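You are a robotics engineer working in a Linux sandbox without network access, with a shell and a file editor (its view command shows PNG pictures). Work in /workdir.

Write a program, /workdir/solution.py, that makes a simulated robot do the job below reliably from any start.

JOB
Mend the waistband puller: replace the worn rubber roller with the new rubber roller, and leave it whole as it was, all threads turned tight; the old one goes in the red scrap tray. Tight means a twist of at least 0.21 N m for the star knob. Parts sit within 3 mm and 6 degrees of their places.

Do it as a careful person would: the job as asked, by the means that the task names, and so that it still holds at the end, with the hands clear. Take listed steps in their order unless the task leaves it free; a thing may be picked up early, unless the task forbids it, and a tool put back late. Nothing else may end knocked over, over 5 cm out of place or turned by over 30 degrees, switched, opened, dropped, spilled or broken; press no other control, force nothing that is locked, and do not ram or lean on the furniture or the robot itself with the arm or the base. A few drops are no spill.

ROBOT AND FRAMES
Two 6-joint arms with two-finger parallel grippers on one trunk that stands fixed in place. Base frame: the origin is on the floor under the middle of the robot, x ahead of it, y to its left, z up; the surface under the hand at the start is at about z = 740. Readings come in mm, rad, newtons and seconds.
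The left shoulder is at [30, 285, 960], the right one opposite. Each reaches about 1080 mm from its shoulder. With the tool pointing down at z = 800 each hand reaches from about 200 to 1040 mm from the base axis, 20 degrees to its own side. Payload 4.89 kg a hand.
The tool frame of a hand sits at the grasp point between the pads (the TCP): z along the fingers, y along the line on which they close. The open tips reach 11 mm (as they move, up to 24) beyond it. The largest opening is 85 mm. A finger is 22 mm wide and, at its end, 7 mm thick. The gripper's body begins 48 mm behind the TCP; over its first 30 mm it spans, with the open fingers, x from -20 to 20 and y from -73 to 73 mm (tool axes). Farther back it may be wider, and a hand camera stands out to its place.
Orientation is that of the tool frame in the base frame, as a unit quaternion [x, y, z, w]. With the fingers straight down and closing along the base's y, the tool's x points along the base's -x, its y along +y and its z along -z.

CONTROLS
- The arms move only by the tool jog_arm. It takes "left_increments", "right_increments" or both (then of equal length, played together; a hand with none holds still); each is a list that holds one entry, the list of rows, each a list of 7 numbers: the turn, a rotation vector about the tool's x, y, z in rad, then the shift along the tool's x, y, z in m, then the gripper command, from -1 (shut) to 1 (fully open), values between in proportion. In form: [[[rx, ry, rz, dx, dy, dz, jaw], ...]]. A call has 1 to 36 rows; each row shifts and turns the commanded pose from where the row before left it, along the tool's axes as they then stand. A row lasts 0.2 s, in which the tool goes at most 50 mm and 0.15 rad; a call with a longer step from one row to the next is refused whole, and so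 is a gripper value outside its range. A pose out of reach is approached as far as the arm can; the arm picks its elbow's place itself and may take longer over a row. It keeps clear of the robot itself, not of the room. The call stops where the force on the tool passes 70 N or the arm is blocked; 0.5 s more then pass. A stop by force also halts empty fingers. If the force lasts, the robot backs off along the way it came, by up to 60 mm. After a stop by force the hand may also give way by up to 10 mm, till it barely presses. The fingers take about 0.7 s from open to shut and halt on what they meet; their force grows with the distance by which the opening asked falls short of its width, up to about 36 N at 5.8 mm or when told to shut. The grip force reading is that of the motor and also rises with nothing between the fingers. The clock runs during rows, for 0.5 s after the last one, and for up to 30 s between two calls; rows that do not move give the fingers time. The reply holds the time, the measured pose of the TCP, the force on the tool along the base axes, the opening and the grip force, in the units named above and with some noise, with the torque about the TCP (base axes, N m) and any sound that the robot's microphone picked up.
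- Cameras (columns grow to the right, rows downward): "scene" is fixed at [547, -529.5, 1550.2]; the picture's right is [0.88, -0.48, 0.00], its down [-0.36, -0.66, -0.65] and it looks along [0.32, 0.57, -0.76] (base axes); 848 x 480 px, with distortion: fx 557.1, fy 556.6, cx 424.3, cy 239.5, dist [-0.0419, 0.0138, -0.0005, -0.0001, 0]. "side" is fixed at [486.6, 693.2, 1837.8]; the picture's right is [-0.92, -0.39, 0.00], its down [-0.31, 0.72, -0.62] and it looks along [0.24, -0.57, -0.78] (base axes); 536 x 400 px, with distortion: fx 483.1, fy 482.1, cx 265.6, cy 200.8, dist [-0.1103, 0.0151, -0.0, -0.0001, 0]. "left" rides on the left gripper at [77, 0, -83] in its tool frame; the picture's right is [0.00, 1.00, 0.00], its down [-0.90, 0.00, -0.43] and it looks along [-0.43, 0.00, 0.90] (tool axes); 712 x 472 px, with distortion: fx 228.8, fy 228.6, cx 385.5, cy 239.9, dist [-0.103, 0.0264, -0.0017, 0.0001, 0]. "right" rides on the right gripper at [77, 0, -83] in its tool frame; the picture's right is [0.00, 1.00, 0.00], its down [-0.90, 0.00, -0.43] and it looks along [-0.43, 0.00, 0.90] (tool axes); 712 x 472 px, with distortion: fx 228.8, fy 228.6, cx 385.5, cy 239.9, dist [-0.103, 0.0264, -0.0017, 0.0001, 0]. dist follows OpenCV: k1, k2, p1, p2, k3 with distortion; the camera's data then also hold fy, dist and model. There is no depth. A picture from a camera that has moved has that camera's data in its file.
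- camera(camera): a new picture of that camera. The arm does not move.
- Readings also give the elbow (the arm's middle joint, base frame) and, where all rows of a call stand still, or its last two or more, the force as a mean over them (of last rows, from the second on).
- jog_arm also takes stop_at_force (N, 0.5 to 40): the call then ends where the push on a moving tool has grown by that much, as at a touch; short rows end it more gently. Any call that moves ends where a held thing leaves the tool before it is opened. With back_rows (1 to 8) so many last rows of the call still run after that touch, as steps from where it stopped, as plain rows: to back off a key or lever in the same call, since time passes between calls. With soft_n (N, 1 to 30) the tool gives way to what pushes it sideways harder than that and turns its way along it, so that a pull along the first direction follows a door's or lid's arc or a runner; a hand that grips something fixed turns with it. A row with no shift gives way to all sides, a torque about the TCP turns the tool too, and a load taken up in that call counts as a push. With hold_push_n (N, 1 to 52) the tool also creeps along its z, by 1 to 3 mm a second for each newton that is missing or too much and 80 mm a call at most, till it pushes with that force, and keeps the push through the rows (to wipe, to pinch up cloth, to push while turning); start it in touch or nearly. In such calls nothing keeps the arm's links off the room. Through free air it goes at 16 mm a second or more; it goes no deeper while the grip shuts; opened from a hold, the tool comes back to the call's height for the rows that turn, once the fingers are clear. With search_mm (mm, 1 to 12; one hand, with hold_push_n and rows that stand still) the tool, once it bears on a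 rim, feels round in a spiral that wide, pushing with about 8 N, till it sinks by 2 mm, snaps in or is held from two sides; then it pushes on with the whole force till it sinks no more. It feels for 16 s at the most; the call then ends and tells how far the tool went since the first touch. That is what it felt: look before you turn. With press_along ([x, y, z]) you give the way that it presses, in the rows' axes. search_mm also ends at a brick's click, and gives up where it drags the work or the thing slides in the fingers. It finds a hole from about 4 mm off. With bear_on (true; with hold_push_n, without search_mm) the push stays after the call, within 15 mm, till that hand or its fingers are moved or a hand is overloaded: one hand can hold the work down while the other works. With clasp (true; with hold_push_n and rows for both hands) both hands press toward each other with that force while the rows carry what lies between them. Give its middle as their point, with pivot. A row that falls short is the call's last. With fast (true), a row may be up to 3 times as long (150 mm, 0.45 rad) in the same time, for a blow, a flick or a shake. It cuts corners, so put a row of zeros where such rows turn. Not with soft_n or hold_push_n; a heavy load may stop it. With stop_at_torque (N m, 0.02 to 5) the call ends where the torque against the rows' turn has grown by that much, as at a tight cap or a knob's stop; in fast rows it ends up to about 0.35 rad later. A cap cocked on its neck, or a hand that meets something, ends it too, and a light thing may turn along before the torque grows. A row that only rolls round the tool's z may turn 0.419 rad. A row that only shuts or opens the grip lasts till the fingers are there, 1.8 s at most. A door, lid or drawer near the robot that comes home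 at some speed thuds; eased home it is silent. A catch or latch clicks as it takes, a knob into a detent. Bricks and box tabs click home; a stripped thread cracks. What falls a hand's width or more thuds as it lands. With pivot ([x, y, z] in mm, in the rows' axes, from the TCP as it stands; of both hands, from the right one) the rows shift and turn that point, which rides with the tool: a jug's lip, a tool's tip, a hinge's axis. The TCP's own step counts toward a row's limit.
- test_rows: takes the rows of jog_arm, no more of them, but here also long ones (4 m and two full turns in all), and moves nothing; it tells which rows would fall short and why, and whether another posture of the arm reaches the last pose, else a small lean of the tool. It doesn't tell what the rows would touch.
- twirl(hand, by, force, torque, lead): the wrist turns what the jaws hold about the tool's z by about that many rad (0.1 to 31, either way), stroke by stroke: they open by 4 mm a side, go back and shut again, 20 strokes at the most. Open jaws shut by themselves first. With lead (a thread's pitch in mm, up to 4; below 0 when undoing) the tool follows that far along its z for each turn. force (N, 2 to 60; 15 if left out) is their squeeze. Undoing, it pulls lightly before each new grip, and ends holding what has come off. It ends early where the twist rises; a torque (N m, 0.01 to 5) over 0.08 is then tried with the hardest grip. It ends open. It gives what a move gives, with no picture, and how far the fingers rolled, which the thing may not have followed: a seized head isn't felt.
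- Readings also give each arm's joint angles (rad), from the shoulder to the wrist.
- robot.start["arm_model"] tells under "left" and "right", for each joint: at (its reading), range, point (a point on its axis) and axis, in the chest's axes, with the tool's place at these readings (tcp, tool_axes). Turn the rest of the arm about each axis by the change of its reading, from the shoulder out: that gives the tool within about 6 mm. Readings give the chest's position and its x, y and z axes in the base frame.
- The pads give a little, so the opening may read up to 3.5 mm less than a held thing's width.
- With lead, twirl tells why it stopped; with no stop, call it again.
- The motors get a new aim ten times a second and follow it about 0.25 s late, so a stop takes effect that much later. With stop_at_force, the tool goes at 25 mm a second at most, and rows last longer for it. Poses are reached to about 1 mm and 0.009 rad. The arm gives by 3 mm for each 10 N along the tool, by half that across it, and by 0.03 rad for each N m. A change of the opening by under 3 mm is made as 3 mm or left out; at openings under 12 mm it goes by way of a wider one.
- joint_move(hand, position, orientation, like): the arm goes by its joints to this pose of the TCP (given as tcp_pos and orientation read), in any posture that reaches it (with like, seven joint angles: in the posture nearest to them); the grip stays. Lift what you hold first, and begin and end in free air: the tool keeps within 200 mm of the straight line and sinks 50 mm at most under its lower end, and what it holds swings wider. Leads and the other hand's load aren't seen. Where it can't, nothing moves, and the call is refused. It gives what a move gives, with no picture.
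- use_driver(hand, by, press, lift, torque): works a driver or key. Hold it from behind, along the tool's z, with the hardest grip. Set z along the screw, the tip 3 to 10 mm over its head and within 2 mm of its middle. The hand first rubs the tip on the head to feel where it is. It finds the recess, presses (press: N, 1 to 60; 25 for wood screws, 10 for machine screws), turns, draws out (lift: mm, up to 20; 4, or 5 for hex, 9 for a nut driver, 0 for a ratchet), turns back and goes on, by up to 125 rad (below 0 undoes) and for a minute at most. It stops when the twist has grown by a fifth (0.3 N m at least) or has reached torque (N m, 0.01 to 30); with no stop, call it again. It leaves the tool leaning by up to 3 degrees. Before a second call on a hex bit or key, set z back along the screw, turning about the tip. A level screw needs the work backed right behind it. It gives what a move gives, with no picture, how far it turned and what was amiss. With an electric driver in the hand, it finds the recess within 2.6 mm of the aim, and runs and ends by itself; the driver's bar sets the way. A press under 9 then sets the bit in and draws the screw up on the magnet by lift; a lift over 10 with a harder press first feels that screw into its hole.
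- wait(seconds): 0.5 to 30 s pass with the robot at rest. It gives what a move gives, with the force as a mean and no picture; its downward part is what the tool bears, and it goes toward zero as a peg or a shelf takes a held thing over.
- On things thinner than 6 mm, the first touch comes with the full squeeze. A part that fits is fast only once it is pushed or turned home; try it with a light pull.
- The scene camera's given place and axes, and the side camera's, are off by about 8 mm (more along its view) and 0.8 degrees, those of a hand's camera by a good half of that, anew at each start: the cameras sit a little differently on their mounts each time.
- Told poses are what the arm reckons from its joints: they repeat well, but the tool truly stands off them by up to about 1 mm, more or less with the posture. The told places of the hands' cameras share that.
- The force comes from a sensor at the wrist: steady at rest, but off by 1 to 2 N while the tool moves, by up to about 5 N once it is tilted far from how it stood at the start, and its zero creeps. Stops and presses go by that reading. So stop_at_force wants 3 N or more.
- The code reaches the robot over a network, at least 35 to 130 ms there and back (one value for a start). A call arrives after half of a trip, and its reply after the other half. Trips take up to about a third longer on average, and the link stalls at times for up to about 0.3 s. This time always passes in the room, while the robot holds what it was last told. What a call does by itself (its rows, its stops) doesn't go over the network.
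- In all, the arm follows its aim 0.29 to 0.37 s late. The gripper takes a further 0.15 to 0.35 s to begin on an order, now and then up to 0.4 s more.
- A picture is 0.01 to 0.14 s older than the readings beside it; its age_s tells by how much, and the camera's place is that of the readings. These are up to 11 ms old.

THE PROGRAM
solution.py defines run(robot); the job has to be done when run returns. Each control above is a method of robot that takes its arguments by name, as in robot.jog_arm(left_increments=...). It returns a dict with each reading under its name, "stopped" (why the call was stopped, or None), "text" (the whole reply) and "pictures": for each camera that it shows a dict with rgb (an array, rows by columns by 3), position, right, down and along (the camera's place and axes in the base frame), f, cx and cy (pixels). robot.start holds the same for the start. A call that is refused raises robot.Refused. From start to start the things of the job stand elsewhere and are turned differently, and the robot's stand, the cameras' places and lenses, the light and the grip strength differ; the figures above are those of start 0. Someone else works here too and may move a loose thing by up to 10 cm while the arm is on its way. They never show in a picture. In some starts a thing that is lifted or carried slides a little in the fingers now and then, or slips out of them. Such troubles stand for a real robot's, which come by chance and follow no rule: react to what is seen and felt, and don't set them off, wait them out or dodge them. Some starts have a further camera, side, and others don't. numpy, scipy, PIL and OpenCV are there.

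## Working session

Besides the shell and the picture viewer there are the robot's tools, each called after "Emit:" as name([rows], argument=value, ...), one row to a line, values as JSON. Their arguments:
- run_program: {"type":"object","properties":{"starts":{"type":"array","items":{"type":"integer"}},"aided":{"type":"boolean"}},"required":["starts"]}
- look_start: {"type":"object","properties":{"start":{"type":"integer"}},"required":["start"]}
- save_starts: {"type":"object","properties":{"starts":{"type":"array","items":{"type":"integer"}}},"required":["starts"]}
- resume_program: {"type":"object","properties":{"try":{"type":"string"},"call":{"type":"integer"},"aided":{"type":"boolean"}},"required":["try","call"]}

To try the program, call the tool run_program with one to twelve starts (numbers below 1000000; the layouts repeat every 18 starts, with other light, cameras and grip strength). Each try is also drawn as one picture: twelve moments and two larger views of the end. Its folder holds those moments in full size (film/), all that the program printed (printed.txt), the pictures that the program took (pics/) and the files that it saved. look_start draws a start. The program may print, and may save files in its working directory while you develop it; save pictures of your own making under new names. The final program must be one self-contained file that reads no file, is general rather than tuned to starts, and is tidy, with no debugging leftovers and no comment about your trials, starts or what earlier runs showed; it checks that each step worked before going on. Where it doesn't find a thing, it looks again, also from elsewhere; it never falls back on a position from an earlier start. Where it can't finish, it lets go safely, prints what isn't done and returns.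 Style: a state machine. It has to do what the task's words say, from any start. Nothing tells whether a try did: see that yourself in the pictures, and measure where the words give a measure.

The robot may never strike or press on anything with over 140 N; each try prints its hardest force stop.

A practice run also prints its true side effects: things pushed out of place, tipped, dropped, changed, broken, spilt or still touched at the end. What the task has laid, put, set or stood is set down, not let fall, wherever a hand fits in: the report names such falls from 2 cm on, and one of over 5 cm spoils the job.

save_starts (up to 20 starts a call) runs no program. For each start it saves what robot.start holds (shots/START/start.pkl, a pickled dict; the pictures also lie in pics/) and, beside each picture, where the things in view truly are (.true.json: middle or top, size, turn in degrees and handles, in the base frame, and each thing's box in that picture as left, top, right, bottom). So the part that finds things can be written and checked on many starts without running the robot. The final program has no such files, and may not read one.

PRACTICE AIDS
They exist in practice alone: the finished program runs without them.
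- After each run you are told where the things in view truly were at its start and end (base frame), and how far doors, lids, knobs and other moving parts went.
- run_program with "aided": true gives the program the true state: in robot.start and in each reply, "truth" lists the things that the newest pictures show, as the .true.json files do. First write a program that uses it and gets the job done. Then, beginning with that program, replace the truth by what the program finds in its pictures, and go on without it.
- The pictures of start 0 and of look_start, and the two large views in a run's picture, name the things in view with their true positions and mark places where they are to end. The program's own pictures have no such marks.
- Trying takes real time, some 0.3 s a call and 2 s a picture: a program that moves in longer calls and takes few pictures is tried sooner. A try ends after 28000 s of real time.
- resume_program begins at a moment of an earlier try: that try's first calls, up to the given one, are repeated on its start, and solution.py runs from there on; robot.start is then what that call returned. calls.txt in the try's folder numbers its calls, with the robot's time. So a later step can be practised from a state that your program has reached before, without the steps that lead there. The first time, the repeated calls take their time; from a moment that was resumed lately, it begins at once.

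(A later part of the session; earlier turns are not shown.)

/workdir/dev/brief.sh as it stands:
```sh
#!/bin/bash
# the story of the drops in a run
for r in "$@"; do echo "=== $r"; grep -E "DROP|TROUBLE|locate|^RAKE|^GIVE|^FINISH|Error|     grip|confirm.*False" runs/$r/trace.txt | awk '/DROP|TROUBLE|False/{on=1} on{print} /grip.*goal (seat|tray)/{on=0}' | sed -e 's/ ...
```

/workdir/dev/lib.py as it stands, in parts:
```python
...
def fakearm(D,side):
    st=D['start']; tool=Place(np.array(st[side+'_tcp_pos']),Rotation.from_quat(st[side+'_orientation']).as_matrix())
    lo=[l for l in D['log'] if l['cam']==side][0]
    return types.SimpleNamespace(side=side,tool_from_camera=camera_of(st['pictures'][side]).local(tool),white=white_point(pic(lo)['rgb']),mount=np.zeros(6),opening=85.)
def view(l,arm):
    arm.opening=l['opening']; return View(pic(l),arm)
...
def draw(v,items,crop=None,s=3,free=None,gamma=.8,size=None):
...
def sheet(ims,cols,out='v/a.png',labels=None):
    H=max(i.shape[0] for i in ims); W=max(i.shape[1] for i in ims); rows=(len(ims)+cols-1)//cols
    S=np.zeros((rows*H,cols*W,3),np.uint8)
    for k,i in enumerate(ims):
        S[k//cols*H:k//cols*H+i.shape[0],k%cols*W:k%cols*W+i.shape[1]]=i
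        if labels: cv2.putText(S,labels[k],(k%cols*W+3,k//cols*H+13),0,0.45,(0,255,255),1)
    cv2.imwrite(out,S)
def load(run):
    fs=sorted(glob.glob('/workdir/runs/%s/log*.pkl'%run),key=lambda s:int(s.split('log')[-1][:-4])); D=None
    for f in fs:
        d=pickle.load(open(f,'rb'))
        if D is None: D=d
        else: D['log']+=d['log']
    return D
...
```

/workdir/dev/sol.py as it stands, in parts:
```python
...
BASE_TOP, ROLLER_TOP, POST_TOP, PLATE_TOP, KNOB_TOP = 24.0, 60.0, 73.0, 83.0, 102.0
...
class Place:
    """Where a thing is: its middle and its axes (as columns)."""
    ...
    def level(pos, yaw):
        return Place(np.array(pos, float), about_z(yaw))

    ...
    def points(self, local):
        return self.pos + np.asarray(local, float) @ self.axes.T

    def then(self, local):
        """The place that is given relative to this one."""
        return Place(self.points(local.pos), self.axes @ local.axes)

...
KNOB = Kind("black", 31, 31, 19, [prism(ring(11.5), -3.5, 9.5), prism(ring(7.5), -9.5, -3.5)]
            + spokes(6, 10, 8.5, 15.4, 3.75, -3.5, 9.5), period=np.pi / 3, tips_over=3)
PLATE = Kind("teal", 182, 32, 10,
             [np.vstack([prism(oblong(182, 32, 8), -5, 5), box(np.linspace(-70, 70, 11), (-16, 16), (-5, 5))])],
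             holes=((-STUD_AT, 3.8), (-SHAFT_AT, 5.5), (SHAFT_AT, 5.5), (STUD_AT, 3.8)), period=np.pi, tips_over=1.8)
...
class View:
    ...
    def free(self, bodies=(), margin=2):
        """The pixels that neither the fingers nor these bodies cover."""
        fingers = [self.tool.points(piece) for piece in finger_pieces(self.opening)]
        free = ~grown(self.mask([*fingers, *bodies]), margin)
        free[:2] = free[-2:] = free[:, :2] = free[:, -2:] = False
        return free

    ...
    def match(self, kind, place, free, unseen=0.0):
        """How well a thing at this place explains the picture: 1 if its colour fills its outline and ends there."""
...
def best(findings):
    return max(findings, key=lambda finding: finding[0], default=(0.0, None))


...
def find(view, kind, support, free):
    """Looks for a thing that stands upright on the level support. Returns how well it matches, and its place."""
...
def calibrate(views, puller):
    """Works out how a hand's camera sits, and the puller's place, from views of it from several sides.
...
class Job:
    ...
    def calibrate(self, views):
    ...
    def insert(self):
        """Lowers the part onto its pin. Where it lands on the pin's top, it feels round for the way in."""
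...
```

Emit:
run_program(starts=[11,15,3,9], aided=true)

```text
start 11: the program ran to its end; ended at 1552 s after 343 calls; force stops 0; side effects: none; picture: runs/018_start11/film.png
truly, at the start (base frame, mm): new rubber roller middle [751.0, -129.0, 758.0], turned -51.0 degrees; nylon gear middle [870.0, -123.0, 806.0], turned -90.0 degrees; bearing plate middle [870.0, -100.0, 818.0], turned -90.0 degrees; star knob middle [870.0, -23.0, 832.0], turned -90.0 degrees; star knob middle [870.0, -177.0, 832.0], turned -90.0 degrees; worn rubber roller middle [870.0, -123.0, 782.0], turned -90.0 degrees; red scrap tray top [778.0, 87.0, 744.0], turned -158.0 degrees; red scrap tray middle [778.0, 87.0, 755.0], turned -158.0 degrees
truly, at the end (base frame, mm): new rubber roller middle [748.0, -129.0, 758.0], turned -52.0 degrees; nylon gear middle [870.0, -124.0, 806.0], turned -90.0 degrees; bearing plate middle [787.0, -108.0, 745.0], turned -82.0 degrees; star knob middle [171.0, -1.0, 61.0], turned 167.0 degrees; star knob middle [671.0, -256.0, 749.0], turned 74.0 degrees; worn rubber roller middle [870.0, -124.0, 782.0], turned -90.0 degrees; red scrap tray top [778.0, 87.0, 744.0], turned -158.0 degrees
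take: the fingers missed the second star knob
rake: there is no way to move the first star knob
Not done: put the worn roller in the scrap tray, fit the new roller, fit the nylon gear, fit the bearing plate, fit the first star knob, fit the second star knob

start 15: the program ran to its end; ended at 5738 s after 1574 calls; force stops 0; side effects: wp knob1 on the floor; picture: runs/018_start15/film.png
truly, at the start (base frame, mm): new rubber roller middle [763.0, -256.0, 758.0], turned 7.0 degrees; nylon gear middle [820.0, 27.0, 806.0], turned -90.0 degrees; bearing plate middle [820.0, 50.0, 818.0], turned -90.0 degrees; star knob middle [820.0, 127.0, 832.0], turned -90.0 degrees; star knob middle [820.0, -27.0, 832.0], turned -90.0 degrees; worn rubber roller middle [820.0, 27.0, 782.0], turned -90.0 degrees; red scrap tray top [858.0, 281.0, 744.0], turned -121.0 degrees
truly, at the end (base frame, mm): new rubber roller middle [763.0, -256.0, 758.0], turned 7.0 degrees; nylon gear middle [820.0, 27.0, 806.0], turned -90.0 degrees; bearing plate middle [820.0, 50.0, 818.0], turned -90.0 degrees; star knob middle [578.0, 178.0, 749.0], turned 121.0 degrees; star knob middle [99.0, -1825.0, 16.0], turned -169.0 degrees; worn rubber roller middle [820.0, 27.0, 782.0], turned -90.0 degrees; red scrap tray top [858.0, 281.0, 744.0], turned -121.0 degrees
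gauge: the views of the right hand do not agree on the puller
carry: there is no place to put the first star knob
carry: there is no place to put the first star knob
carry: there is no place to put the first star knob
carry: there is no place to put the first star knob
carry: the right arm stopped on its way (stopped in row 3 (right hand): the held thing left the tool; the commanded pose is now the measured one)
carry: there is no place to put the first star knob
carry: there is no place to put the first star knob
carry: there is no place to put the first star knob
carry: there is no place to put the first star knob
recover: the left arm stopped on its way (stopped in row 23 (left hand): the held thing left the tool; the commanded pose is now the measured one)
lift: the right arm stopped on its way (stopped in row 19 (right hand): the held thing left the tool; the commanded pose is now the measured one)
carry: there is no place to put the second star knob
carry: there is no place to put the second star knob
carry: there is no place to put the second star knob
carry: there is no place to put the second star knob
carry: there is no place to put the second star knob
carry: there is no place to put the second star knob
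carry: there is no place to put the second star knob
carry: there is no place to put the second star knob
set_down: the right arm stopped on its way (stopped in row 15 (right hand): the held thing left the tool; the commanded pose is now the measured one)
carry: the left arm stopped on its way (stopped in row 8 (left hand): the held thing left the tool; the commanded pose is now the measured one)
rake: there is no way to move the second star knob
Not done: put the worn roller in the scrap tray, fit the new roller, fit the nylon gear, fit the bearing plate, fit the first star knob, fit the second star knob

start 3: the program ran to its end; ended at 5440 s after 1675 calls; force stops 0; side effects: none; picture: runs/018_start3/film.png
truly, at the start (base frame, mm): new rubber roller middle [940.0, -20.0, 758.0], turned 136.0 degrees; nylon gear middle [870.0, 77.0, 806.0], turned -90.0 degrees; bearing plate middle [870.0, 100.0, 818.0], turned -90.0 degrees; star knob middle [870.0, 177.0, 832.0], turned -90.0 degrees; star knob middle [870.0, 23.0, 832.0], turned -90.0 degrees; worn rubber roller middle [870.0, 77.0, 782.0], turned -90.0 degrees; red scrap tray top [841.0, 352.0, 744.0], turned -70.0 degrees; red scrap tray middle [841.0, 352.0, 755.0], turned -70.0 degrees
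truly, at the end (base frame, mm): new rubber roller middle [940.0, -20.0, 758.0], turned 136.0 degrees; nylon gear middle [870.0, 77.0, 806.0], turned -90.0 degrees; bearing plate middle [870.0, 100.0, 818.0], turned -90.0 degrees; star knob middle [760.0, 120.0, 756.0], turned -90.0 degrees; star knob middle [870.0, 23.0, 832.0], turned -90.0 degrees; worn rubber roller middle [870.0, 77.0, 782.0], turned -90.0 degrees; red scrap tray top [841.0, 352.0, 744.0], turned -70.0 degrees; red scrap tray middle [841.0, 352.0, 755.0], turned -70.0 degrees; puller leaflet middle [1120.0, 110.0, 873.0], turned -99.0 degrees
take: the fingers missed the first star knob
carry: there is no place to put the first star knob
carry: there is no place to put the first star knob
carry: there is no place to put the first star knob
carry: there is no place to put the first star knob
Traceback (most recent call last):
  File "solution.py", line 1800, in run
    try: job.work()
         ~~~~~~~~^^
  File "solution.py", line 1252, in work
    state = state()
  File "solution.py", line 1762, in g
    try: return f(self)
                ~^^^^^^
  File "solution.py", line 1499, in take
    arm.set_opening(self.grip.opening)
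    ~~~~~~~~~~~~~~~^^^^^^^^^^^^^^^^^^^
  File "solution.py", line 796, in set_opening
    self.play([], still=3)
    ~~~~~~~~~^^^^^^^^^^^^^
  File "solution.py", line 740, in play
    self.reply = self.robot.jog_arm(**{f"{self.side}_increments": [chunk]}, **options)
                 ~~~~~~~~~~~~~~~~~~^^^^^^^^^^^^^^^^^^^^^^^^^^^^^^^^^^^^^^^^^^^^^^^^^^^
  File "solution.py", line 1737, in call
    if s.t > _CTX.get("cap", 3500) or len(_LOG["log"]) > _CTX.get("pics", 200): raise RuntimeError("practice cap")
                                                                                ^^^^^^^^^^^^^^^^^^^^^^^^^^^^^^^^^^
RuntimeError: practice cap

start 9: the program ran to its end; ended at 5928 s after 1774 calls; force stops 0; side effects: none; picture: runs/018_start9/film.png
truly, at the start (base frame, mm): new rubber roller middle [835.0, -265.0, 758.0], turned 54.0 degrees; nylon gear middle [870.0, -123.0, 806.0], turned -90.0 degrees; bearing plate middle [870.0, -100.0, 818.0], turned -90.0 degrees; star knob middle [870.0, -23.0, 832.0], turned -90.0 degrees; star knob middle [870.0, -177.0, 832.0], turned -90.0 degrees; worn rubber roller middle [870.0, -123.0, 782.0], turned -90.0 degrees; red scrap tray top [797.0, 202.0, 744.0], turned -114.0 degrees; red scrap tray middle [797.0, 202.0, 755.0], turned -114.0 degrees
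truly, at the end (base frame, mm): new rubber roller middle [835.0, -265.0, 758.0], turned 54.0 degrees; nylon gear middle [870.0, -123.0, 806.0], turned -90.0 degrees; bearing plate middle [870.0, -100.0, 818.0], turned -90.0 degrees; star knob middle [640.0, 159.0, 755.0], turned 90.0 degrees; star knob middle [870.0, -177.0, 832.0], turned -90.0 degrees; worn rubber roller middle [870.0, -123.0, 782.0], turned -90.0 degrees; red scrap tray top [798.0, 203.0, 744.0], turned -113.0 degrees; red scrap tray middle [798.0, 203.0, 755.0], turned -113.0 degrees
carry: there is no place to put the first star knob
carry: there is no place to put the first star knob
carry: there is no place to put the first star knob
carry: there is no place to put the first star knob
carry: there is no place to put the first star knob
carry: there is no place to put the first star knob
carry: there is no place to put the first star knob
carry: there is no place to put the first star knob
carry: there is no place to put the first star knob
carry: there is no place to put the first star knob
carry: there is no place to put the first star knob
carry: there is no place to put the first star knob
carry: there is no place to put the first star knob
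carry: there is no place to put the first star knob
carry: there is no place to put the first star knob
carry: there is no place to put the first star knob
Traceback (most recent call last):
  File "solution.py", line 1800, in run
    try: job.work()
         ~~~~~~~~^^
  File "solution.py", line 1252, in work
    state = state()
  File "solution.py", line 1762, in g
    try: return f(self)
                ~^^^^^^
  File "solution.py", line 1411, in search
    views = [self.look_from(arm, pose) for arm, pose in tour]
             ~~~~~~~~~~~~~~^^^^^^^^^^^
  File "solution.py", line 1332, in look_from
    self.travel(arm, pose)
    ~~~~~~~~~~~^^^^^^^^^^^
  File "solution.py", line 1283, in travel
    self.travel_alone(arm, pose)
    ~~~~~~~~~~~~~~~~~^^^^^^^^^^^
  File "solution.py", line 1295, in travel_alone
    arm.go(step, LOADED_SPEED if loaded else EMPTY_SPEED)
    ~~~~~~^^^^^^^^^^^^^^^^^^^^^^^^^^^^^^^^^^^^^^^^^^^^^^^
  File "solution.py", line 760, in go
    stopped = self.play(path)
  File "solution.py", line 740, in play
    self.reply = self.robot.jog_arm(**{f"{self.side}_increments": [chunk]}, **options)
                 ~~~~~~~~~~~~~~~~~~^^^^^^^^^^^^^^^^^^^^^^^^^^^^^^^^^^^^^^^^^^^^^^^^^^^
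  File "solution.py", line 1737, in call
    if s.t > _CTX.get("cap", 3500) or len(_LOG["log"]) > _CTX.get("pics", 200): raise RuntimeError("practice cap")
                                                                                ^^^^^^^^^^^^^^^^^^^^^^^^^^^^^^^^^^
RuntimeError: practice cap
```

```bash
cd /workdir && dev/brief.sh 018_start11 | head -50; dev/brief.sh 018_start9 | head -40; dev/brief.sh 018_start3 | head -40
```

```text
=== 018_start11
 DROP ('first knob', False) at 25
 locate first knob 0.70 table [867. 1. 749.] lean 0/None true [([870, -177, 832], 0)] 
 locate first knob 0.70 astray [868. 6. 743.] lean 122/-58 true [([870, -177, 832], 0)] 
 grip right yaw 15 tilt 0.00 open 49 goal table 
 DROP ('second knob', False) at 25
 locate second knob 0.95 astray [ 784. -175. 753.] lean 44/-3 true [([784, -174, 752], 40)] 
 locate first knob 0.73 astray [872. 2. 742.] lean 61/177 true [([784, -174, 752], 40)] 
 locate first knob 0.67 astray [868. 7. 738.] lean 75/-61 true [([784, -174, 752], 40)] 
RAKE t=759 #118 first knob -> table
 locate first knob 0.30 astray [410. 24. 720.] lean 143/0 true [([171, -1, 61], 90)] 
 locate first knob 0.69 astray [868. 6. 741.] lean 128/-47 true [([784, -174, 752], 40)] 
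RAKE t=866 #146 first knob -> table
 locate first knob 0.69 astray [873. 1. 736.] lean 97/145 true [([784, -174, 752], 40)] 
 locate first knob 0.73 astray [871. 6. 741.] lean 141/-113 true [([784, -174, 752], 40)] 
RAKE t=977 #175 first knob -> table
 locate first knob 0.63 table [868. 0. 755.] lean 90/-7 true [([784, -174, 752], 40)] 
 locate first knob 0.70 astray [872. 6. 739.] lean 132/-119 true [([784, -174, 752], 40)] 
RAKE t=1092 #207 first knob -> table
 locate first knob 0.28 astray [408. 25. 718.] lean 144/0 true [([171, -1, 61], 90)] 
 locate first knob 0.70 table [868. 1. 749.] lean 0/None true [([784, -174, 752], 40)] 
 grip right yaw -20 tilt -0.14 open 49 goal table 
 locate second knob 0.98 table [ 688. -200. 749.] lean 180/None true [([687, -200, 749], 0)] 
 grip right yaw 15 tilt -0.78 open 49 goal table 
 TROUBLE the fingers missed the second knob
 locate second knob 0.96 table [ 671. -256. 749.] lean 0/None true [([671, -256, 749], 0)] 
 grip right yaw 90 tilt 0.00 open 50 goal table 
 DROP ('bearing plate', False) at 24
 locate bearing plate 0.97 table [ 787. -108. 745.] lean 0/99 true [([787, -108, 745], 0)] 
 locate first knob 0.57 astray [874. 1. 740.] lean 86/-102 true [([671, -256, 749], 0)] 
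 locate first knob 0.29 astray [1094. -59. 786.] lean 111/-113 true [([671, -256, 749], 0)] 
RAKE t=1539 #341 first knob -> table
GIVE_UP t=1539 #341 first knob -> table
=== 018_start9
 DROP ('first knob', False) at 35
 locate first knob 0.91 astray [659. 164. 751.] lean 46/96 true [([660, 164, 752], 42)] 
 locate first knob 0.92 astray [661. 165. 752.] lean 45/99 true [([660, 164, 752], 42)] 
 grip left yaw -66 tilt 0.14 open 49 goal table 
 TROUBLE there is no place to put the first knob
 TROUBLE there is no place to put the first knob
 TROUBLE there is no place to put the first knob
 TROUBLE there is no place to put the first knob
 locate first knob 0.92 astray [660. 165. 752.] lean 51/91 true [([660, 164, 752], 44)] 
 grip left yaw -74 tilt 0.26 open 49 goal table 
 TROUBLE there is no place to put the first knob
 TROUBLE there is no place to put the first knob
 TROUBLE there is no place to put the first knob
 TROUBLE there is no place to put the first knob
 locate first knob 0.92 astray [661. 167. 752.] lean 47/106 true [([661, 166, 752], 44)] 
 grip left yaw -59 tilt 0.14 open 49 goal table 
 TROUBLE there is no place to put the first knob
 TROUBLE there is no place to put the first knob
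 TROUBLE there is no place to put the first knob
 TROUBLE there is no place to put the first knob
 locate first knob 0.90 astray [661. 167. 752.] lean 48/103 true [([660, 166, 752], 44)] 
 grip left yaw -62 tilt 0.14 open 49 goal table 
 TROUBLE there is no place to put the first knob
 TROUBLE there is no place to put the first knob
 TROUBLE there is no place to put the first knob
 TROUBLE there is no place to put the first knob
 locate first knob 0.91 astray [662. 165. 753.] lean 48/106 true [([661, 164, 752], 44)] 
 grip left yaw -59 tilt 0.14 open 49 goal table 
 locate first knob 0.88 astray [641. 170. 753.] lean 93/173 true [([640, 170, 755], 90)] 
 grip left yaw -7 tilt 0.00 open 49 goal table 
 locate first knob 0.87 astray [641. 160. 753.] lean 94/-180 true [([640, 159, 755], 90)] 
 grip left yaw 0 tilt 0.00 open 49 goal table 
 locate first knob 0.87 table [640. 160. 756.] lean 90/-180 true [([639, 160, 755], 90)] 
 grip left yaw 0 tilt 0.00 open 49 goal table 
 locate first knob 0.88 table [641. 160. 756.] lean 90/-179 true [([641, 160, 756], 90)] 
 grip left yaw 1 tilt 0.00 open 49 goal table 
 locate first knob 0.87 table [641. 160. 756.] lean 90/-180 true [([641, 160, 755], 90)] 
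 grip left yaw 0 tilt 0.00 open 49 goal table 
 locate first knob 0.88 table [641. 161. 756.] lean 90/180 true [([640, 160, 756], 90)] 
=== 018_start3
 DROP ('first knob', False) at 5
 locate first knob 0.87 astray [765. 181. 755.] lean 139/-38 true [([768, 179, 752], 40)] 
 grip left yaw -38 tilt -0.38 open 49 goal table 
 locate first knob 0.89 astray [748. 143. 754.] lean 97/-178 true [([747, 143, 756], 90)] 
 grip left yaw 2 tilt 0.00 open 49 goal table 
 locate first knob 0.83 astray [741. 134. 755.] lean 94/-180 true [([741, 134, 756], 90)] 
 grip left yaw 0 tilt 0.00 open 49 goal table 
 locate first knob 0.87 astray [741. 141. 755.] lean 95/-180 true [([741, 141, 756], 90)] 
 grip left yaw 0 tilt 0.00 open 49 goal table 
 locate first knob 0.85 astray [741. 134. 755.] lean 93/-180 true [([741, 134, 756], 90)] 
 grip left yaw 0 tilt 0.00 open 49 goal table 
 TROUBLE the fingers missed the first knob
 locate first knob 0.91 table [803. 162. 756.] lean 90/-52 true [([803, 162, 756], 90)] 
 grip left yaw -52 tilt 0.66 open 40 goal table 
 grip left yaw -58 tilt 0.66 open 40 goal table 
 locate first knob 0.91 astray [764. 117. 753.] lean 82/0 true [([762, 118, 756], 90)] 
 grip left yaw 0 tilt 0.00 open 49 goal table 
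 locate first knob 0.90 astray [763. 121. 754.] lean 83/0 true [([761, 121, 756], 90)] 
 grip left yaw -0 tilt 0.00 open 49 goal table 
 locate first knob 0.90 astray [764. 120. 754.] lean 82/0 true [([763, 121, 755], 90)] 
 grip left yaw -0 tilt 0.00 open 49 goal table 
 locate first knob 0.90 astray [762. 124. 754.] lean 82/2 true [([760, 124, 756], 90)] 
 grip left yaw 2 tilt 0.00 open 49 goal table 
 locate first knob 0.88 astray [762. 120. 754.] lean 82/-1 true [([761, 120, 756], 90)] 
 grip left yaw -1 tilt 0.00 open 49 goal table 
 locate first knob 0.88 astray [761. 118. 754.] lean 83/0 true [([760, 118, 756], 90)] 
 grip left yaw -0 tilt 0.00 open 49 goal table 
 locate first knob 0.83 table [763. 110. 756.] lean 90/1 true [([762, 110, 755], 90)] 
 grip left yaw 1 tilt 0.00 open 49 goal table 
 locate first knob 0.88 astray [761. 100. 755.] lean 81/2 true [([760, 100, 755], 90)] 
 grip left yaw 2 tilt 0.00 open 49 goal table 
 locate first knob 0.86 astray [761. 100. 754.] lean 80/1 true [([760, 100, 755], 90)] 
 grip left yaw 1 tilt 0.00 open 49 goal table 
 locate first knob 0.87 astray [763. 99. 755.] lean 81/1 true [([761, 100, 756], 90)] 
 grip left yaw 1 tilt 0.00 open 49 goal table 
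 locate first knob 0.86 astray [763. 101. 755.] lean 82/0 true [([761, 101, 756], 90)] 
 grip left yaw -0 tilt 0.00 open 49 goal table 
 locate first knob 0.91 astray [762. 105. 754.] lean 83/-2 true [([761, 106, 756], 90)] 
 grip left yaw -2 tilt 0.00 open 49 goal table 
```

```bash
cd /workdir && dev/brief.sh 018_start15 | head -90
```

```text
=== 018_start15
 TROUBLE the views of the right hand do not agree on the puller
 grip left yaw -15 tilt 0.00 open 49 goal table 
 DROP ('first knob', False) at 4
 locate first knob 0.91 table [551. 174. 750.] lean 180/None true [([550, 174, 749], 180)] 
 locate first knob 0.94 table [550. 175. 750.] lean 180/None true [([550, 174, 749], 180)] 
 grip left yaw -15 tilt 0.66 open 49 goal table 
 TROUBLE there is no place to put the first knob
 TROUBLE there is no place to put the first knob
 TROUBLE there is no place to put the first knob
 TROUBLE there is no place to put the first knob
 locate first knob 0.93 table [551. 175. 750.] lean 180/None true [] 
 grip left yaw -15 tilt 0.66 open 49 goal table 
 locate first knob 0.80 table [559. 191. 756.] lean 90/180 true [([559, 191, 755], 90)] 
 locate first knob 0.85 table [560. 190. 756.] lean 90/178 true [([559, 191, 755], 90)] 
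 grip right yaw -2 tilt 0.00 open 49 goal table 
 locate first knob 0.81 table [561. 202. 756.] lean 90/-150 true [([560, 202, 756], 90)] 
 locate first knob 0.86 astray [561. 202. 756.] lean 95/-150 true [([560, 202, 756], 90)] 
 grip right yaw 30 tilt 0.00 open 49 goal table 
 locate first knob 0.76 table [561. 202. 756.] lean 90/-149 true [([561, 202, 755], 90)] 
 locate first knob 0.87 astray [561. 201. 756.] lean 95/-150 true [([561, 202, 755], 90)] 
 grip right yaw 30 tilt 0.00 open 49 goal table 
 TROUBLE the right arm stopped on its way (stopped in row 3 (right hand): the held thing left the tool; the commanded pose is now the measured one)
 locate first knob 0.92 table [553. 184. 750.] lean 180/None true [] 
 grip left yaw -15 tilt 0.66 open 49 goal table 
 TROUBLE there is no place to put the first knob
 TROUBLE there is no place to put the first knob
 TROUBLE there is no place to put the first knob
 TROUBLE there is no place to put the first knob
 TROUBLE the left arm stopped on its way (stopped in row 23 (left hand): the held thing left the tool; the commanded pose is now the measured one)
 locate first knob 0.91 table [579. 178. 750.] lean 0/None true [([578, 178, 749], 0)] 
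 grip left yaw -15 tilt 0.00 open 49 goal table 
 DROP ('second knob', False) at 34
 locate second knob 0.97 table [580. 0. 750.] lean 180/None true [([579, 1, 749], 180)] 
 locate second knob 0.95 table [579. 1. 750.] lean 180/None true [([579, 1, 749], 180)] 
 grip left yaw -30 tilt -0.78 open 49 goal table 
 locate second knob 0.92 table [580. -4. 756.] lean 90/-30 true [([579, -3, 756], 90)] 
 grip right yaw -30 tilt 0.00 open 49 goal table 
 locate second knob 0.86 table [579. 4. 756.] lean 90/30 true [([579, 4, 756], 90)] 
 grip left yaw 30 tilt 0.00 open 49 goal table 
 locate second knob 0.92 table [585. 5. 756.] lean 90/-32 true [([584, 6, 756], 90)] 
 grip right yaw -32 tilt 0.00 open 49 goal table 
 locate second knob 0.92 astray [580. 1. 756.] lean 84/32 true [([579, 1, 755], 90)] 
 grip left yaw 32 tilt -1.00 open 49 goal table 
 locate second knob 0.90 table [580. -1. 756.] lean 90/1 true [([579, 0, 755], 90)] 
 grip right yaw 1 tilt 0.00 open 49 goal table 
 TROUBLE the right arm stopped on its way (stopped in row 19 (right hand): the held thing left the tool; the commanded pose is now the measured one)
 locate second knob 0.94 table [616. 2. 750.] lean 180/None true [([616, 3, 749], 180)] 
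 locate first knob 0.93 table [578. 178. 750.] lean 0/None true [([578, 178, 749], 0)] 
 locate second knob 0.94 table [616. 4. 750.] lean 180/None true [([616, 3, 749], 180)] 
 grip left yaw 0 tilt -0.78 open 49 goal table 
 locate second knob 0.90 table [620. -3. 756.] lean 90/-31 true [([619, -2, 756], 90)] 
 grip right yaw -31 tilt 0.00 open 49 goal table 
 locate second knob 0.91 table [619. 2. 756.] lean 90/30 true [([618, 3, 756], 90)] 
 grip right yaw 30 tilt 0.00 open 49 goal table 
 locate second knob 0.86 table [622. 2. 756.] lean 90/30 true [([622, 2, 756], 90)] 
 grip left yaw 30 tilt 0.00 open 49 goal table 
 locate second knob 0.90 table [621. -2. 756.] lean 90/-30 true [([621, -1, 756], 90)] 
 grip right yaw -30 tilt 0.00 open 49 goal table 
 locate second knob 0.86 table [622. 2. 756.] lean 90/29 true [([621, 2, 756], 90)] 
 grip left yaw 29 tilt 0.00 open 49 goal table 
 grip left yaw 22 tilt 0.00 open 49 goal table 
 grip left yaw 29 tilt 0.00 open 49 goal table 
 grip left yaw 23 tilt 0.00 open 49 goal table 
 grip left yaw 30 tilt 0.00 open 49 goal table 
 locate second knob 0.88 astray [622. -1. 755.] lean 86/-31 true [([621, 0, 756], 90)] 
 grip left yaw -31 tilt 0.00 open 49 goal table 
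 TROUBLE there is no place to put the second knob
 TROUBLE there is no place to put the second knob
 TROUBLE there is no place to put the second knob
 TROUBLE there is no place to put the second knob
 locate second knob 0.87 astray [621. -1. 755.] lean 86/-31 true [([620, -1, 755], 90)] 
 grip left yaw -31 tilt 0.00 open 49 goal table 
 locate second knob 0.85 table [621. -0. 756.] lean 90/-30 true [([621, 0, 756], 90)] 
 grip left yaw -30 tilt 0.00 open 49 goal table 
 locate second knob 0.88 table [620. -2. 756.] lean 90/-31 true [([619, 0, 755], 90)] 
 grip right yaw -31 tilt 0.00 open 49 goal table 
 locate second knob 0.91 table [621. -0. 756.] lean 90/31 true [([621, 1, 756], 90)] 
 grip right yaw 31 tilt 0.00 open 49 goal table 
 locate second knob 0.86 table [622. 3. 756.] lean 90/30 true [([622, 3, 755], 90)] 
 grip left yaw 30 tilt 0.00 open 49 goal table 
 locate second knob 0.87 astray [621. -1. 755.] lean 85/-30 true [([620, -1, 755], 90)] 
 grip left yaw -30 tilt 0.00 open 49 goal table 
 locate second knob 0.88 table [621. -2. 756.] lean 90/-30 true [([620, -1, 756], 90)] 
 grip right yaw -30 tilt 0.00 open 49 goal table 
 locate second knob 0.92 table [620. -0. 756.] lean 90/30 true [([620, 1, 756], 90)] 
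 grip right yaw 30 tilt 0.00 open 49 goal table 
 locate second knob 0.86 table [622. 3. 756.] lean 90/30 true [([622, 3, 755], 90)] 
 grip left yaw 30 tilt 0.00 open 49 goal table 
 locate second knob 0.86 astray [620. -0. 756.] lean 86/-30 true [([619, 0, 756], 90)] 
```

```bash
cd /workdir && cat dev/lib.py dev/t18.py; grep -nE "picture|locate|DROP|^[A-Z]" runs/018_start11/trace.txt | sed -n 14,60p | cut -c1-170; head -40 runs/018_start15/trace.txt | cut -c1-200
```

```text
import pickle,glob,cv2,numpy as np,sys,types,time
np.set_printoptions(precision=2, suppress=True, linewidth=200)
src=''.join(open(f).read() for f in sorted(glob.glob('/workdir/src/*.py')))
open('/workdir/dev/sol.py','w').write(src)
sys.path.insert(0,'/workdir/dev')
import sol
from sol import *
def files(p='data/01[12]*.pkl'): return sorted(glob.glob(p),key=lambda s:int(s.split('start')[1][:-4]))
def pic(l): return dict(l['pic'],rgb=np.ascontiguousarray(cv2.imdecode(l['png'],1)[...,::-1]))
def fakearm(D,side):
    st=D['start']; tool=Place(np.array(st[side+'_tcp_pos']),Rotation.from_quat(st[side+'_orientation']).as_matrix())
    lo=[l for l in D['log'] if l['cam']==side][0]
    return types.SimpleNamespace(side=side,tool_from_camera=camera_of(st['pictures'][side]).local(tool),white=white_point(pic(lo)['rgb']),mount=np.zeros(6),opening=85.)
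def view(l,arm):
    arm.opening=l['opening']; return View(pic(l),arm)
def truths(D):
    T={}
    for l in D['log']:
        for t in l['truth']: T.setdefault(t['name'],t)
    return T
def draw(v,items,crop=None,s=3,free=None,gamma=.8,size=None):
    im=(np.clip(v.rgb,0,1.1)/1.1)**gamma*255; im=im[...,::-1].astype(np.uint8).copy()
    if free is not None: im[~free]=(im[~free]*.7+(60,0,60)).astype(np.uint8)
    im=cv2.resize(im,None,fx=s,fy=s,interpolation=cv2.INTER_CUBIC); P=[]
    for kind,place in items:
        p,n=v.outline(kind,place); u=v.project(place.points(p)); P.append(u)
        for a in u: cv2.circle(im,tuple(np.round((a+.5)*s-.5).astype(int).tolist()),0 if s<4 else 1,(0,255,0),-1)
    if crop=='auto':
        P=np.vstack(P); c=(P.min(0)+P.max(0))/2; h=max((P.max(0)-P.min(0)).max()/2+12,25)
        M=np.float32([[1,0,-(c[0]-h)*s],[0,1,-(c[1]-h)*s]]); im=cv2.warpAffine(im,M,(int(2*h*s),)*2)
        if size: im=cv2.resize(im,(size,size),interpolation=cv2.INTER_AREA)
    elif crop: im=im[crop[1]*s:crop[3]*s,crop[0]*s:crop[2]*s]
    return im
def sheet(ims,cols,out='v/a.png',labels=None):
    H=max(i.shape[0] for i in ims); W=max(i.shape[1] for i in ims); rows=(len(ims)+cols-1)//cols
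    S=np.zeros((rows*H,cols*W,3),np.uint8)
    for k,i in enumerate(ims):
        S[k//cols*H:k//cols*H+i.shape[0],k%cols*W:k%cols*W+i.shape[1]]=i
        if labels: cv2.putText(S,labels[k],(k%cols*W+3,k//cols*H+13),0,0.45,(0,255,255),1)
    cv2.imwrite(out,S)
def load(run):
    fs=sorted(glob.glob('/workdir/runs/%s/log*.pkl'%run),key=lambda s:int(s.split('log')[-1][:-4])); D=None
    for f in fs:
        d=pickle.load(open(f,'rb'))
        if D is None: D=d
        else: D['log']+=d['log']
    return D
def rview(D,k,final=True):
    l=D['log'][k]; arm=fakearm(D,l['cam'])
    arm.mount=[m for m in D['log'] if m['cam']==l['cam']][-1]['mount'] if final else l['mount']
    return view(l,arm)
def P(p): return None if p is None else Place(*p)
def tr(l,name,near=None):
    T=[t for t in l['truth'] if t['name']==name and 'centre' in t]
    if near is not None and T: return min(T,key=lambda t:apart(t['centre'],near))
    return T[0] if T else None
from lib import *
from t14 import bench_of,TN
run=sys.argv[1]; ks=[int(k) for k in sys.argv[2].split(',')]
D=load(run); l=D['log'][ks[-1]]; b=bench_of(l); part=[t for t in b.things if t.where=='lost'][0]
views=[rview(D,k) for k in ks]
fp=sol.fit_place
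def spy(*a):
    r=fp(*a); print('  %.2f'%r[0], {AT_REST:'rest',ON_PIN:'pin',ANYHOW:'any'}[a[4]], r[1].pos.round(1), 'lean %.0f course %.0f'%(np.degrees(r[1].lean),np.degrees(heading(r[1].axes[:,2])))); return r
if len(sys.argv)>3: sol.fit_place=spy
t0=time.time(); m,f=b.locate(part,views)
if f: part.note(*f)
print(part.name,m,part.where,part.place.pos,np.degrees(part.place.lean),'cpu %.1f'%(time.time()-t0))
T=[t for k in ks for t in D['log'][k]['truth'] if t['name']==TN.get(part.name,part.name) and 'centre' in t][-2:]
print([(t['centre'],t['yaw'],t['tilt']) for t in T])
pos=part.place.pos
def crop(v):
    im=draw(v,[(part.kind,part.place)],None,3,b.free_pixels(v,part,pos[2],b.in_tray(pos))); c=v.project(pos[None])[0]*3; h=330 if part.kind is PLATE else 200
    return cv2.resize(cv2.warpAffine(im,np.float32([[1,0,h-c[0]],[0,1,h-c[1]]]),(2*h,2*h)),(380,380),interpolation=cv2.INTER_AREA)
sheet([crop(v) for v in views],4)
18:PLAN t=95 #31 first star knob -> table
20:APPROACH t=95 #31 first star knob -> table
21:     #34 picture 10
24:TAKE t=107 #34 first star knob -> table
26:     #39 picture 11
29:UNSCREW t=114 #39 first star knob -> table
33:LIFT t=316 #42 first star knob -> table
35:CARRY t=319 #43 first star knob -> table
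37:  DROP ('first star knob', False) at 25
38:CHOOSE t=321 #44 first star knob -> table
39:SEARCH t=321 #44 first star knob -> table
41:     #47 picture 12
42:     #49 picture 13
43:     #52 picture 14
44:     #55 picture 15
45:     locate first star knob 0.70 table [867.   1. 749.] lean 0/None true [([870.0, -177.0, 832.0], 0)] cpu 5
46:     #58 picture 16
47:     #64 picture 17
48:     #67 picture 18
49:     #69 picture 19
50:     locate first star knob 0.70 astray [868.   6. 743.] lean 122/-58 true [([870.0, -177.0, 832.0], 0)] cpu 5
51:CHOOSE t=400 #69 first star knob -> table
52:PLAN t=400 #69 second star knob -> table
54:APPROACH t=400 #69 second star knob -> table
55:     #72 picture 20
58:TAKE t=418 #72 second star knob -> table
60:     #77 picture 21
63:UNSCREW t=426 #77 second star knob -> table
67:LIFT t=632 #80 second star knob -> table
69:CARRY t=634 #81 second star knob -> table
72:  DROP ('second star knob', False) at 25
73:CHOOSE t=636 #82 second star knob -> table
74:SEARCH t=636 #82 second star knob -> table
75:     #85 picture 22
76:     #87 picture 23
77:     #90 picture 24
78:     #93 picture 25
79:     locate second star knob 0.95 astray [ 784. -175.  753.] lean 44/-3 true [([784.0, -174.0, 752.0], 40)] cpu 5
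80:CHOOSE t=672 #93 second star knob -> table
81:SEARCH t=672 #93 second star knob -> table
82:     #98 picture 26
83:     #100 picture 27
84:     #103 picture 28
85:     #105 picture 29
86:     locate first star knob 0.73 astray [872.   2. 742.] lean 61/177 true [([784.0, -174.0, 752.0], 40)] cpu 5
87:     #110 picture 30
88:     #112 picture 31
SURVEY t=0 #0  -> None
     #2 picture 0
     #4 picture 1
GAUGE t=5 #4  -> None
     #7 picture 2
     #9 picture 3
     #12 picture 4
     #15 picture 5
     #18 picture 6
     #20 picture 7
     #23 picture 8
     #25 picture 9
     #28 jog_arm l {'stop_at_force': 4} [820.2, 94.3, 847.8] F [-0.5, 0.4, 1.5] Tz 0.03 open 0.0 stopped in row 17 (left hand): touch
  TROUBLE the views of the right hand do not agree on the puller
     table 740.6 puller [820.2  50.  740. ] 89.93 card (array([1033.9,   41.9,  872.5]), -5) [('new roller', 'lost', None), ('scrap tray', 'lost', None)]
RECOVER t=92 #29  -> None
GAUGE t=92 #29  -> None
     #38 picture 10
     #40 picture 11
     #43 picture 12
     #46 picture 13
     #50 picture 14
     #52 picture 15
     #55 picture 16
     #57 picture 17
     #62 jog_arm l {'stop_at_force': 4} [820.4, 94.0, 847.8] F [0.5, -0.1, 0.7] Tz 0.0 open 0.0 stopped in row 17 (left hand): touch
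     spot scrap tray True table (array([859.7, 282.2, 755.6]), 'lean 0') match 1.00
     spot new roller True table (array([ 763.7, -258. ,  758.6]), 'lean 0') match 1.00
     table 740.6 puller [820.4  50.2 740.6] -89.99 card (array([1037.7,   35.5,  873.1]), -4) [('new roller', 'table', array([ 763.7, -258. ,  758.6])), ('scrap tray', 'table', array([859.7, 282.2, 75
CHOOSE t=197 #63  -> None
PLAN t=197 #63 first star knob -> table
     grip left yaw -15 tilt 0.00 open 49 goal table cpu 0.4
APPROACH t=197 #63 first star knob -> table
     #66 picture 18
     confirm first star knob seat True match 0.96
     est seat [820.5 126.8 833.1] yaw -70.5 lean 0.0 hold None true ([820.0, 127.0, 832.0], -90.0, 0)
TAKE t=208 #66 first star knob -> table
     #69 jog_arm l {'stop_at_force': 5.0} [820.6, 126.8, 850.1] F [0.1, 0.2, 0.2] Tz -0.01 open 49.3 
     #71 picture 19
     hold NEW [-0.1  0.1 17.2] lean 0.6 sharp 0.95 true (array([ 0.6,  0.1, 18.1]), 0) cpu 0.2
```

```bash
cd /workdir && python3 dev/t18.py 018_start11 12,13,14,15; cat dev/t14.py | head -30
```

```text
first star knob 0.7041301492820181 table [866.8    0.99 749.26] 3.055746408657376e-05 cpu 5.2
[([171.0, -1.0, 61.0], 167.0, 90), ([870.0, -177.0, 832.0], -90.0, 0)]
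# offline: confirm / hold tracking on logged pictures
from lib import *
TN={'first star knob':'star knob','second star knob':'star knob','worn roller':'worn rubber roller','new roller':'new rubber roller'}
def bench_of(l):
    b=Bench(); b.table=l['table']; b.set_puller(P(l['puller'])); b.card=P(l['card'])
    for t in b.things:
        w,p,s=l['things'][t.name]; t.where={'loose':'table'}.get(w,w); t.place=P(p); t.seat=P(s)
    return b
if __name__=='__main__':
  for run in sys.argv[1:]:
    D=load(run); out=[]; seen={}
    for k,l in enumerate(D['log'][:80]):
        if l['tag'] not in('approach','verify'): continue
        key=(l['tag'],l['part'],l['goal']); seen[key]=seen.get(key,0)+1
        if seen[key]>1: continue
        v=rview(D,k); b=bench_of(l); part=[t for t in b.things if t.name==l['part']][0]; t=tr(l,TN.get(part.name,part.name),part.place.pos)
        w=part.where if l['tag']=='approach' else l['goal']; pl=part.seat if w=='seat' else part.place
        free=b.free_pixels(v,part,pl.pos[2],w=='tray'); m,p=best(refine(v,part.kind,s,free) for s in phases(part.kind,pl))
        out.append('%s%s:%d/%.1f'%(part.name[0],w[0].upper(),100*m,apart(p.pos,t['centre'])))
    print(run,' '.join(out))
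```

View /workdir/v/a.png

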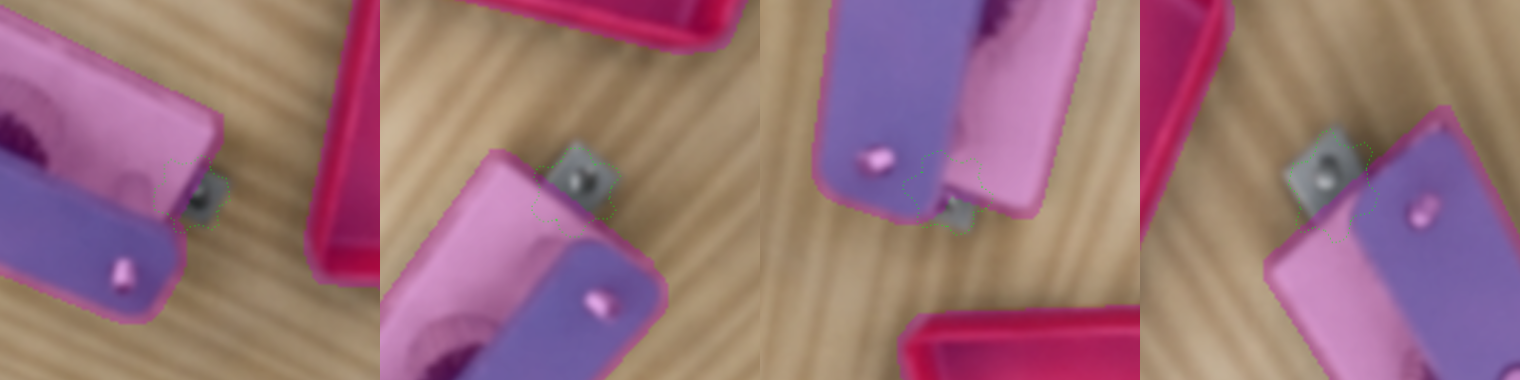

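```bash
cd /workdir && cat > dev/t20.py <<'E'
# offline: calibration of the first pictures of a run
from lib import *
def cal(run,ks=range(10),table=740.6,show=False):
    D=load(run); out=[]
    arms={s:fakearm(D,s) for s in('left','right')}
    views=[view(D['log'][k],arms[D['log'][k]['cam']]) for k in ks]
    m,pl=best(find(v,PLATE,740+POST_TOP,v.free()) for v in views[:2]); puller=Place.level((*pl.pos[:2],740),pl.yaw); ims=[];lab=[]
    for z in (740,table):
      for s in ('right','left'):
        vs=[v for v in views if v.arm.side==s]; g=Place.level((*puller.pos[:2],z),puller.yaw)
        r=calibrate(vs,g); ok=r is not None
        if ok: puller=r
        plate=puller.then(Place.level((0,0,PLATE_TOP-5),0)); knobs=[puller.then(Place.level((x,0,KNOB_TOP-9.5),0)).points(p) for x in(-77,77) for p in KNOB.pieces]
        ms=[v.match(PLATE,plate,v.free(knobs)) for v in vs]
        out.append('%s%s %s'%(s[0],'' if ok else ' FAIL',' '.join('%d'%(100*m) for m in ms)))
        if z==table:
            for v,m in zip(vs,ms): ims.append(draw(v,[(PLATE,plate)],'auto',3,size=300)); lab.append('%s %.2f'%(s,m))
    print(run,' | '.join(out),puller.pos.round(1))
    if show: sheet(ims,5,labels=lab)
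if __name__=='__main__':
    for r in sys.argv[1:]: cal(r,show=len(sys.argv)==2)
E
python3 dev/t20.py 018_start15; ls runs
```

```text
018_start15 r 91 95 97 96 97 | l 87 97 96 95 97 | r FAIL 80 65 67 85 91 | l 87 97 96 96 97 [820.3  50.  740.6]
002_start2
003_start2
004_start2
005_start2
006_start2
007_start2
008_start2
009_start2
010_start0
010_start3
011_start0
011_start3
012_start1
012_start10
012_start11
012_start12
012_start13
012_start14
012_start15
012_start17
012_start4
012_start5
012_start6
012_start8
013_start0
013_start2
013_start4
013_start9
014_start0
014_start1
014_start10
014_start3
014_start5
014_start7
014_start8
014_start9
015_start1
015_start13
015_start7
016_start1
016_start12
016_start13
016_start14
016_start17
016_start6
016_start7
016_start8
017_start11
017_start15
017_start2
017_start4
018_start11
018_start15
018_start3
018_start9
```

View /workdir/v/a.png

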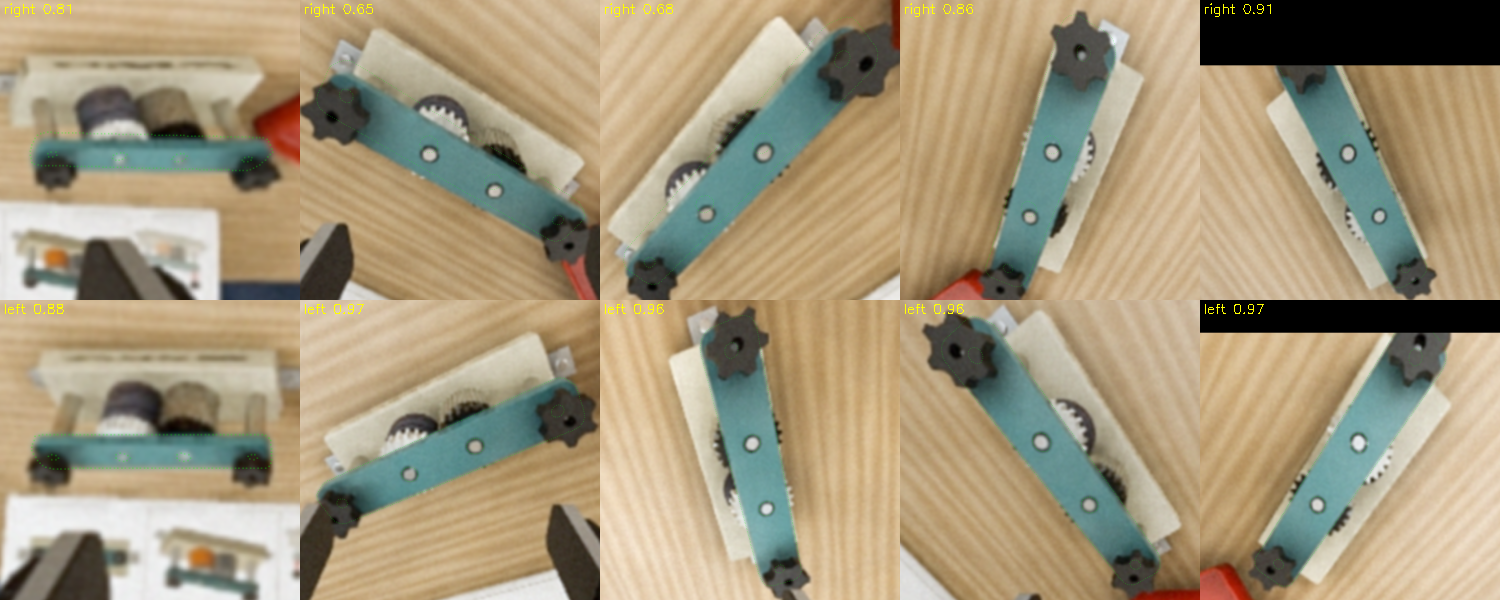

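```bash
cd /workdir && cat > /tmp/x.py <<'E'
import sys; sys.path.insert(0,'/workdir/dev')
from lib import *
import t20
f0=sol.find
def spy(v,*a):
    r=f0(v,*a); print('   find',v.arm.side,'%.2f'%r[0],r[1] and (r[1].pos,round(np.degrees(r[1].yaw),1))); return r
sol.find=spy
ft=sol.fit
def spy2(scene,guess,spread,reaches):
    r=ft(scene,guess,spread,reaches)
    if len(guess)==11: print('   fit',np.array(guess)*([1,1,57]+[57]*2+[1]*3+[57]*3),'->',r*([1,1,57]+[57]*2+[1]*3+[57]*3))
    return r
sol.fit=spy2
t20.cal('018_start15')
E
python3 /tmp/x.py
```

```text
   find right 0.88 (array([816.62,  50.59, 818.  ]), np.float64(89.9))
   find right 0.65 (array([819.02,  36.36, 818.  ]), np.float64(89.8))
   find right 0.61 (array([819.37,  64.02, 818.  ]), np.float64(89.5))
   find right 0.58 (array([824.01,  35.64, 818.  ]), np.float64(89.8))
   find right 0.83 (array([824.  ,  64.34, 818.  ]), np.float64(89.7))
   fit [ 5.21  0.58  1.72 -0.   -0.    2.59  8.81  6.7  -0.42 -0.08 -1.76] -> [  3.87  -1.66  -0.01  19.25 -39.92   0.85   0.57   7.1   -0.38  -0.06  -0.28]
   fit [  3.87  -1.66  -0.01  19.25 -39.92   0.85   0.57   7.1   -0.38  -0.06  -0.28] -> [  3.9   -1.72  -0.06  19.25 -40.22   0.84   0.71   7.1   -0.34  -0.07  -0.24]
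   fit [  3.9   -1.72  -0.06  19.25 -40.22   0.84   0.71   7.1   -0.34  -0.07  -0.24] -> [  3.82  -1.7   -0.01  19.25 -40.16   0.84   0.54   7.2   -0.38  -0.06  -0.27]
   find left 0.80 (array([818.27,  56.23, 818.  ]), np.float64(89.9))
   find left 0.73 (array([819.99,  53.02, 818.  ]), np.float64(89.9))
   find left 0.51 (array([820.83,  60.55, 818.  ]), np.float64(90.0))
   find left 0.54 (array([818.75,  39.54, 818.  ]), np.float64(89.9))
   find left 0.67 (array([818.7 ,  38.54, 818.  ]), np.float64(90.0))
   fit [-1.49 -0.61 -2.36  0.    0.    2.39  5.79  6.38 -0.02 -1.16  1.52] -> [-0.13  1.04  0.02 19.45 19.53 -0.08  0.34 -2.6  -0.07 -0.29 -0.06]
   fit [-0.13  1.04  0.02 19.45 19.53 -0.08  0.34 -2.6  -0.07 -0.29 -0.06] -> [-0.15  1.09  0.06 19.57 19.52 -0.16  0.31 -2.54 -0.07 -0.26 -0.09]
   fit [-0.15  1.09  0.06 19.57 19.52 -0.16  0.31 -2.54 -0.07 -0.26 -0.09] -> [-0.21  1.09  0.01 19.6  19.5  -0.33  0.22 -2.52 -0.09 -0.22 -0.04]
   find right 0.87 (array([819.49,  48.76, 818.6 ]), np.float64(90.3))
   find right 0.70 (array([820.17,  46.95, 818.6 ]), np.float64(90.0))
   find right 0.56 (array([820.17,  59.94, 818.6 ]), np.float64(89.9))
   find right 0.52 (array([820.38,  37.33, 818.6 ]), np.float64(89.9))
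   find right 0.82 (array([820.41,  64.46, 818.6 ]), np.float64(90.0))
   fit [ 2.92  2.03  1.77 -0.   -0.    0.36  6.79 12.01 -0.76  0.34 -1.67] -> [  4.4    2.69   1.1   18.67 -10.76   2.83   5.67   6.54  -0.56  -0.07  -1.23]
   fit [  4.4    2.69   1.1   18.67 -10.76   2.83   5.67   6.54  -0.56  -0.07  -1.23] -> [  4.91   2.61   1.12  18.8  -14.99   3.86   6.13   5.12  -0.59  -0.28  -1.34]
   fit [  4.91   2.61   1.12  18.8  -14.99   3.86   6.13   5.12  -0.59  -0.28  -1.34] -> [  4.69   2.44   1.03  18.92 -17.65   3.58   6.01   5.44  -0.54  -0.24  -1.24]
   find left 0.83 (array([819.25,  50.57, 818.6 ]), np.float64(90.1))
   find left 0.76 (array([819.84,  50.14, 818.6 ]), np.float64(90.0))
   find left 0.53 (array([820.2 ,  61.35, 818.6 ]), np.float64(90.0))
   find left 0.56 (array([820.04,  38.82, 818.6 ]), np.float64(89.8))
   find left 0.68 (array([820.15,  39.01, 818.6 ]), np.float64(90.0))
   fit [-0.45 -1.8  -1.77 -0.    0.    2.24  6.92  3.57  0.06 -0.78  1.29] -> [ 0.09  0.    0.04 19.45 19.23 -0.07  0.48 -3.17 -0.11 -0.28 -0.1 ]
   fit [ 0.09  0.    0.04 19.45 19.23 -0.07  0.48 -3.17 -0.11 -0.28 -0.1 ] -> [ 0.08  0.05  0.11 19.55 19.52 -0.21  0.48 -3.11 -0.1  -0.24 -0.14]
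   fit [ 0.08  0.05  0.11 19.55 19.52 -0.21  0.48 -3.11 -0.1  -0.24 -0.14] -> [ 0.01  0.05  0.05 19.56 19.51 -0.32  0.37 -3.06 -0.12 -0.21 -0.09]
018_start15 r 91 95 97 96 97 | l 87 97 96 95 97 | r FAIL 80 65 67 85 91 | l 87 97 96 96 97 [820.3  50.  740.6]
```

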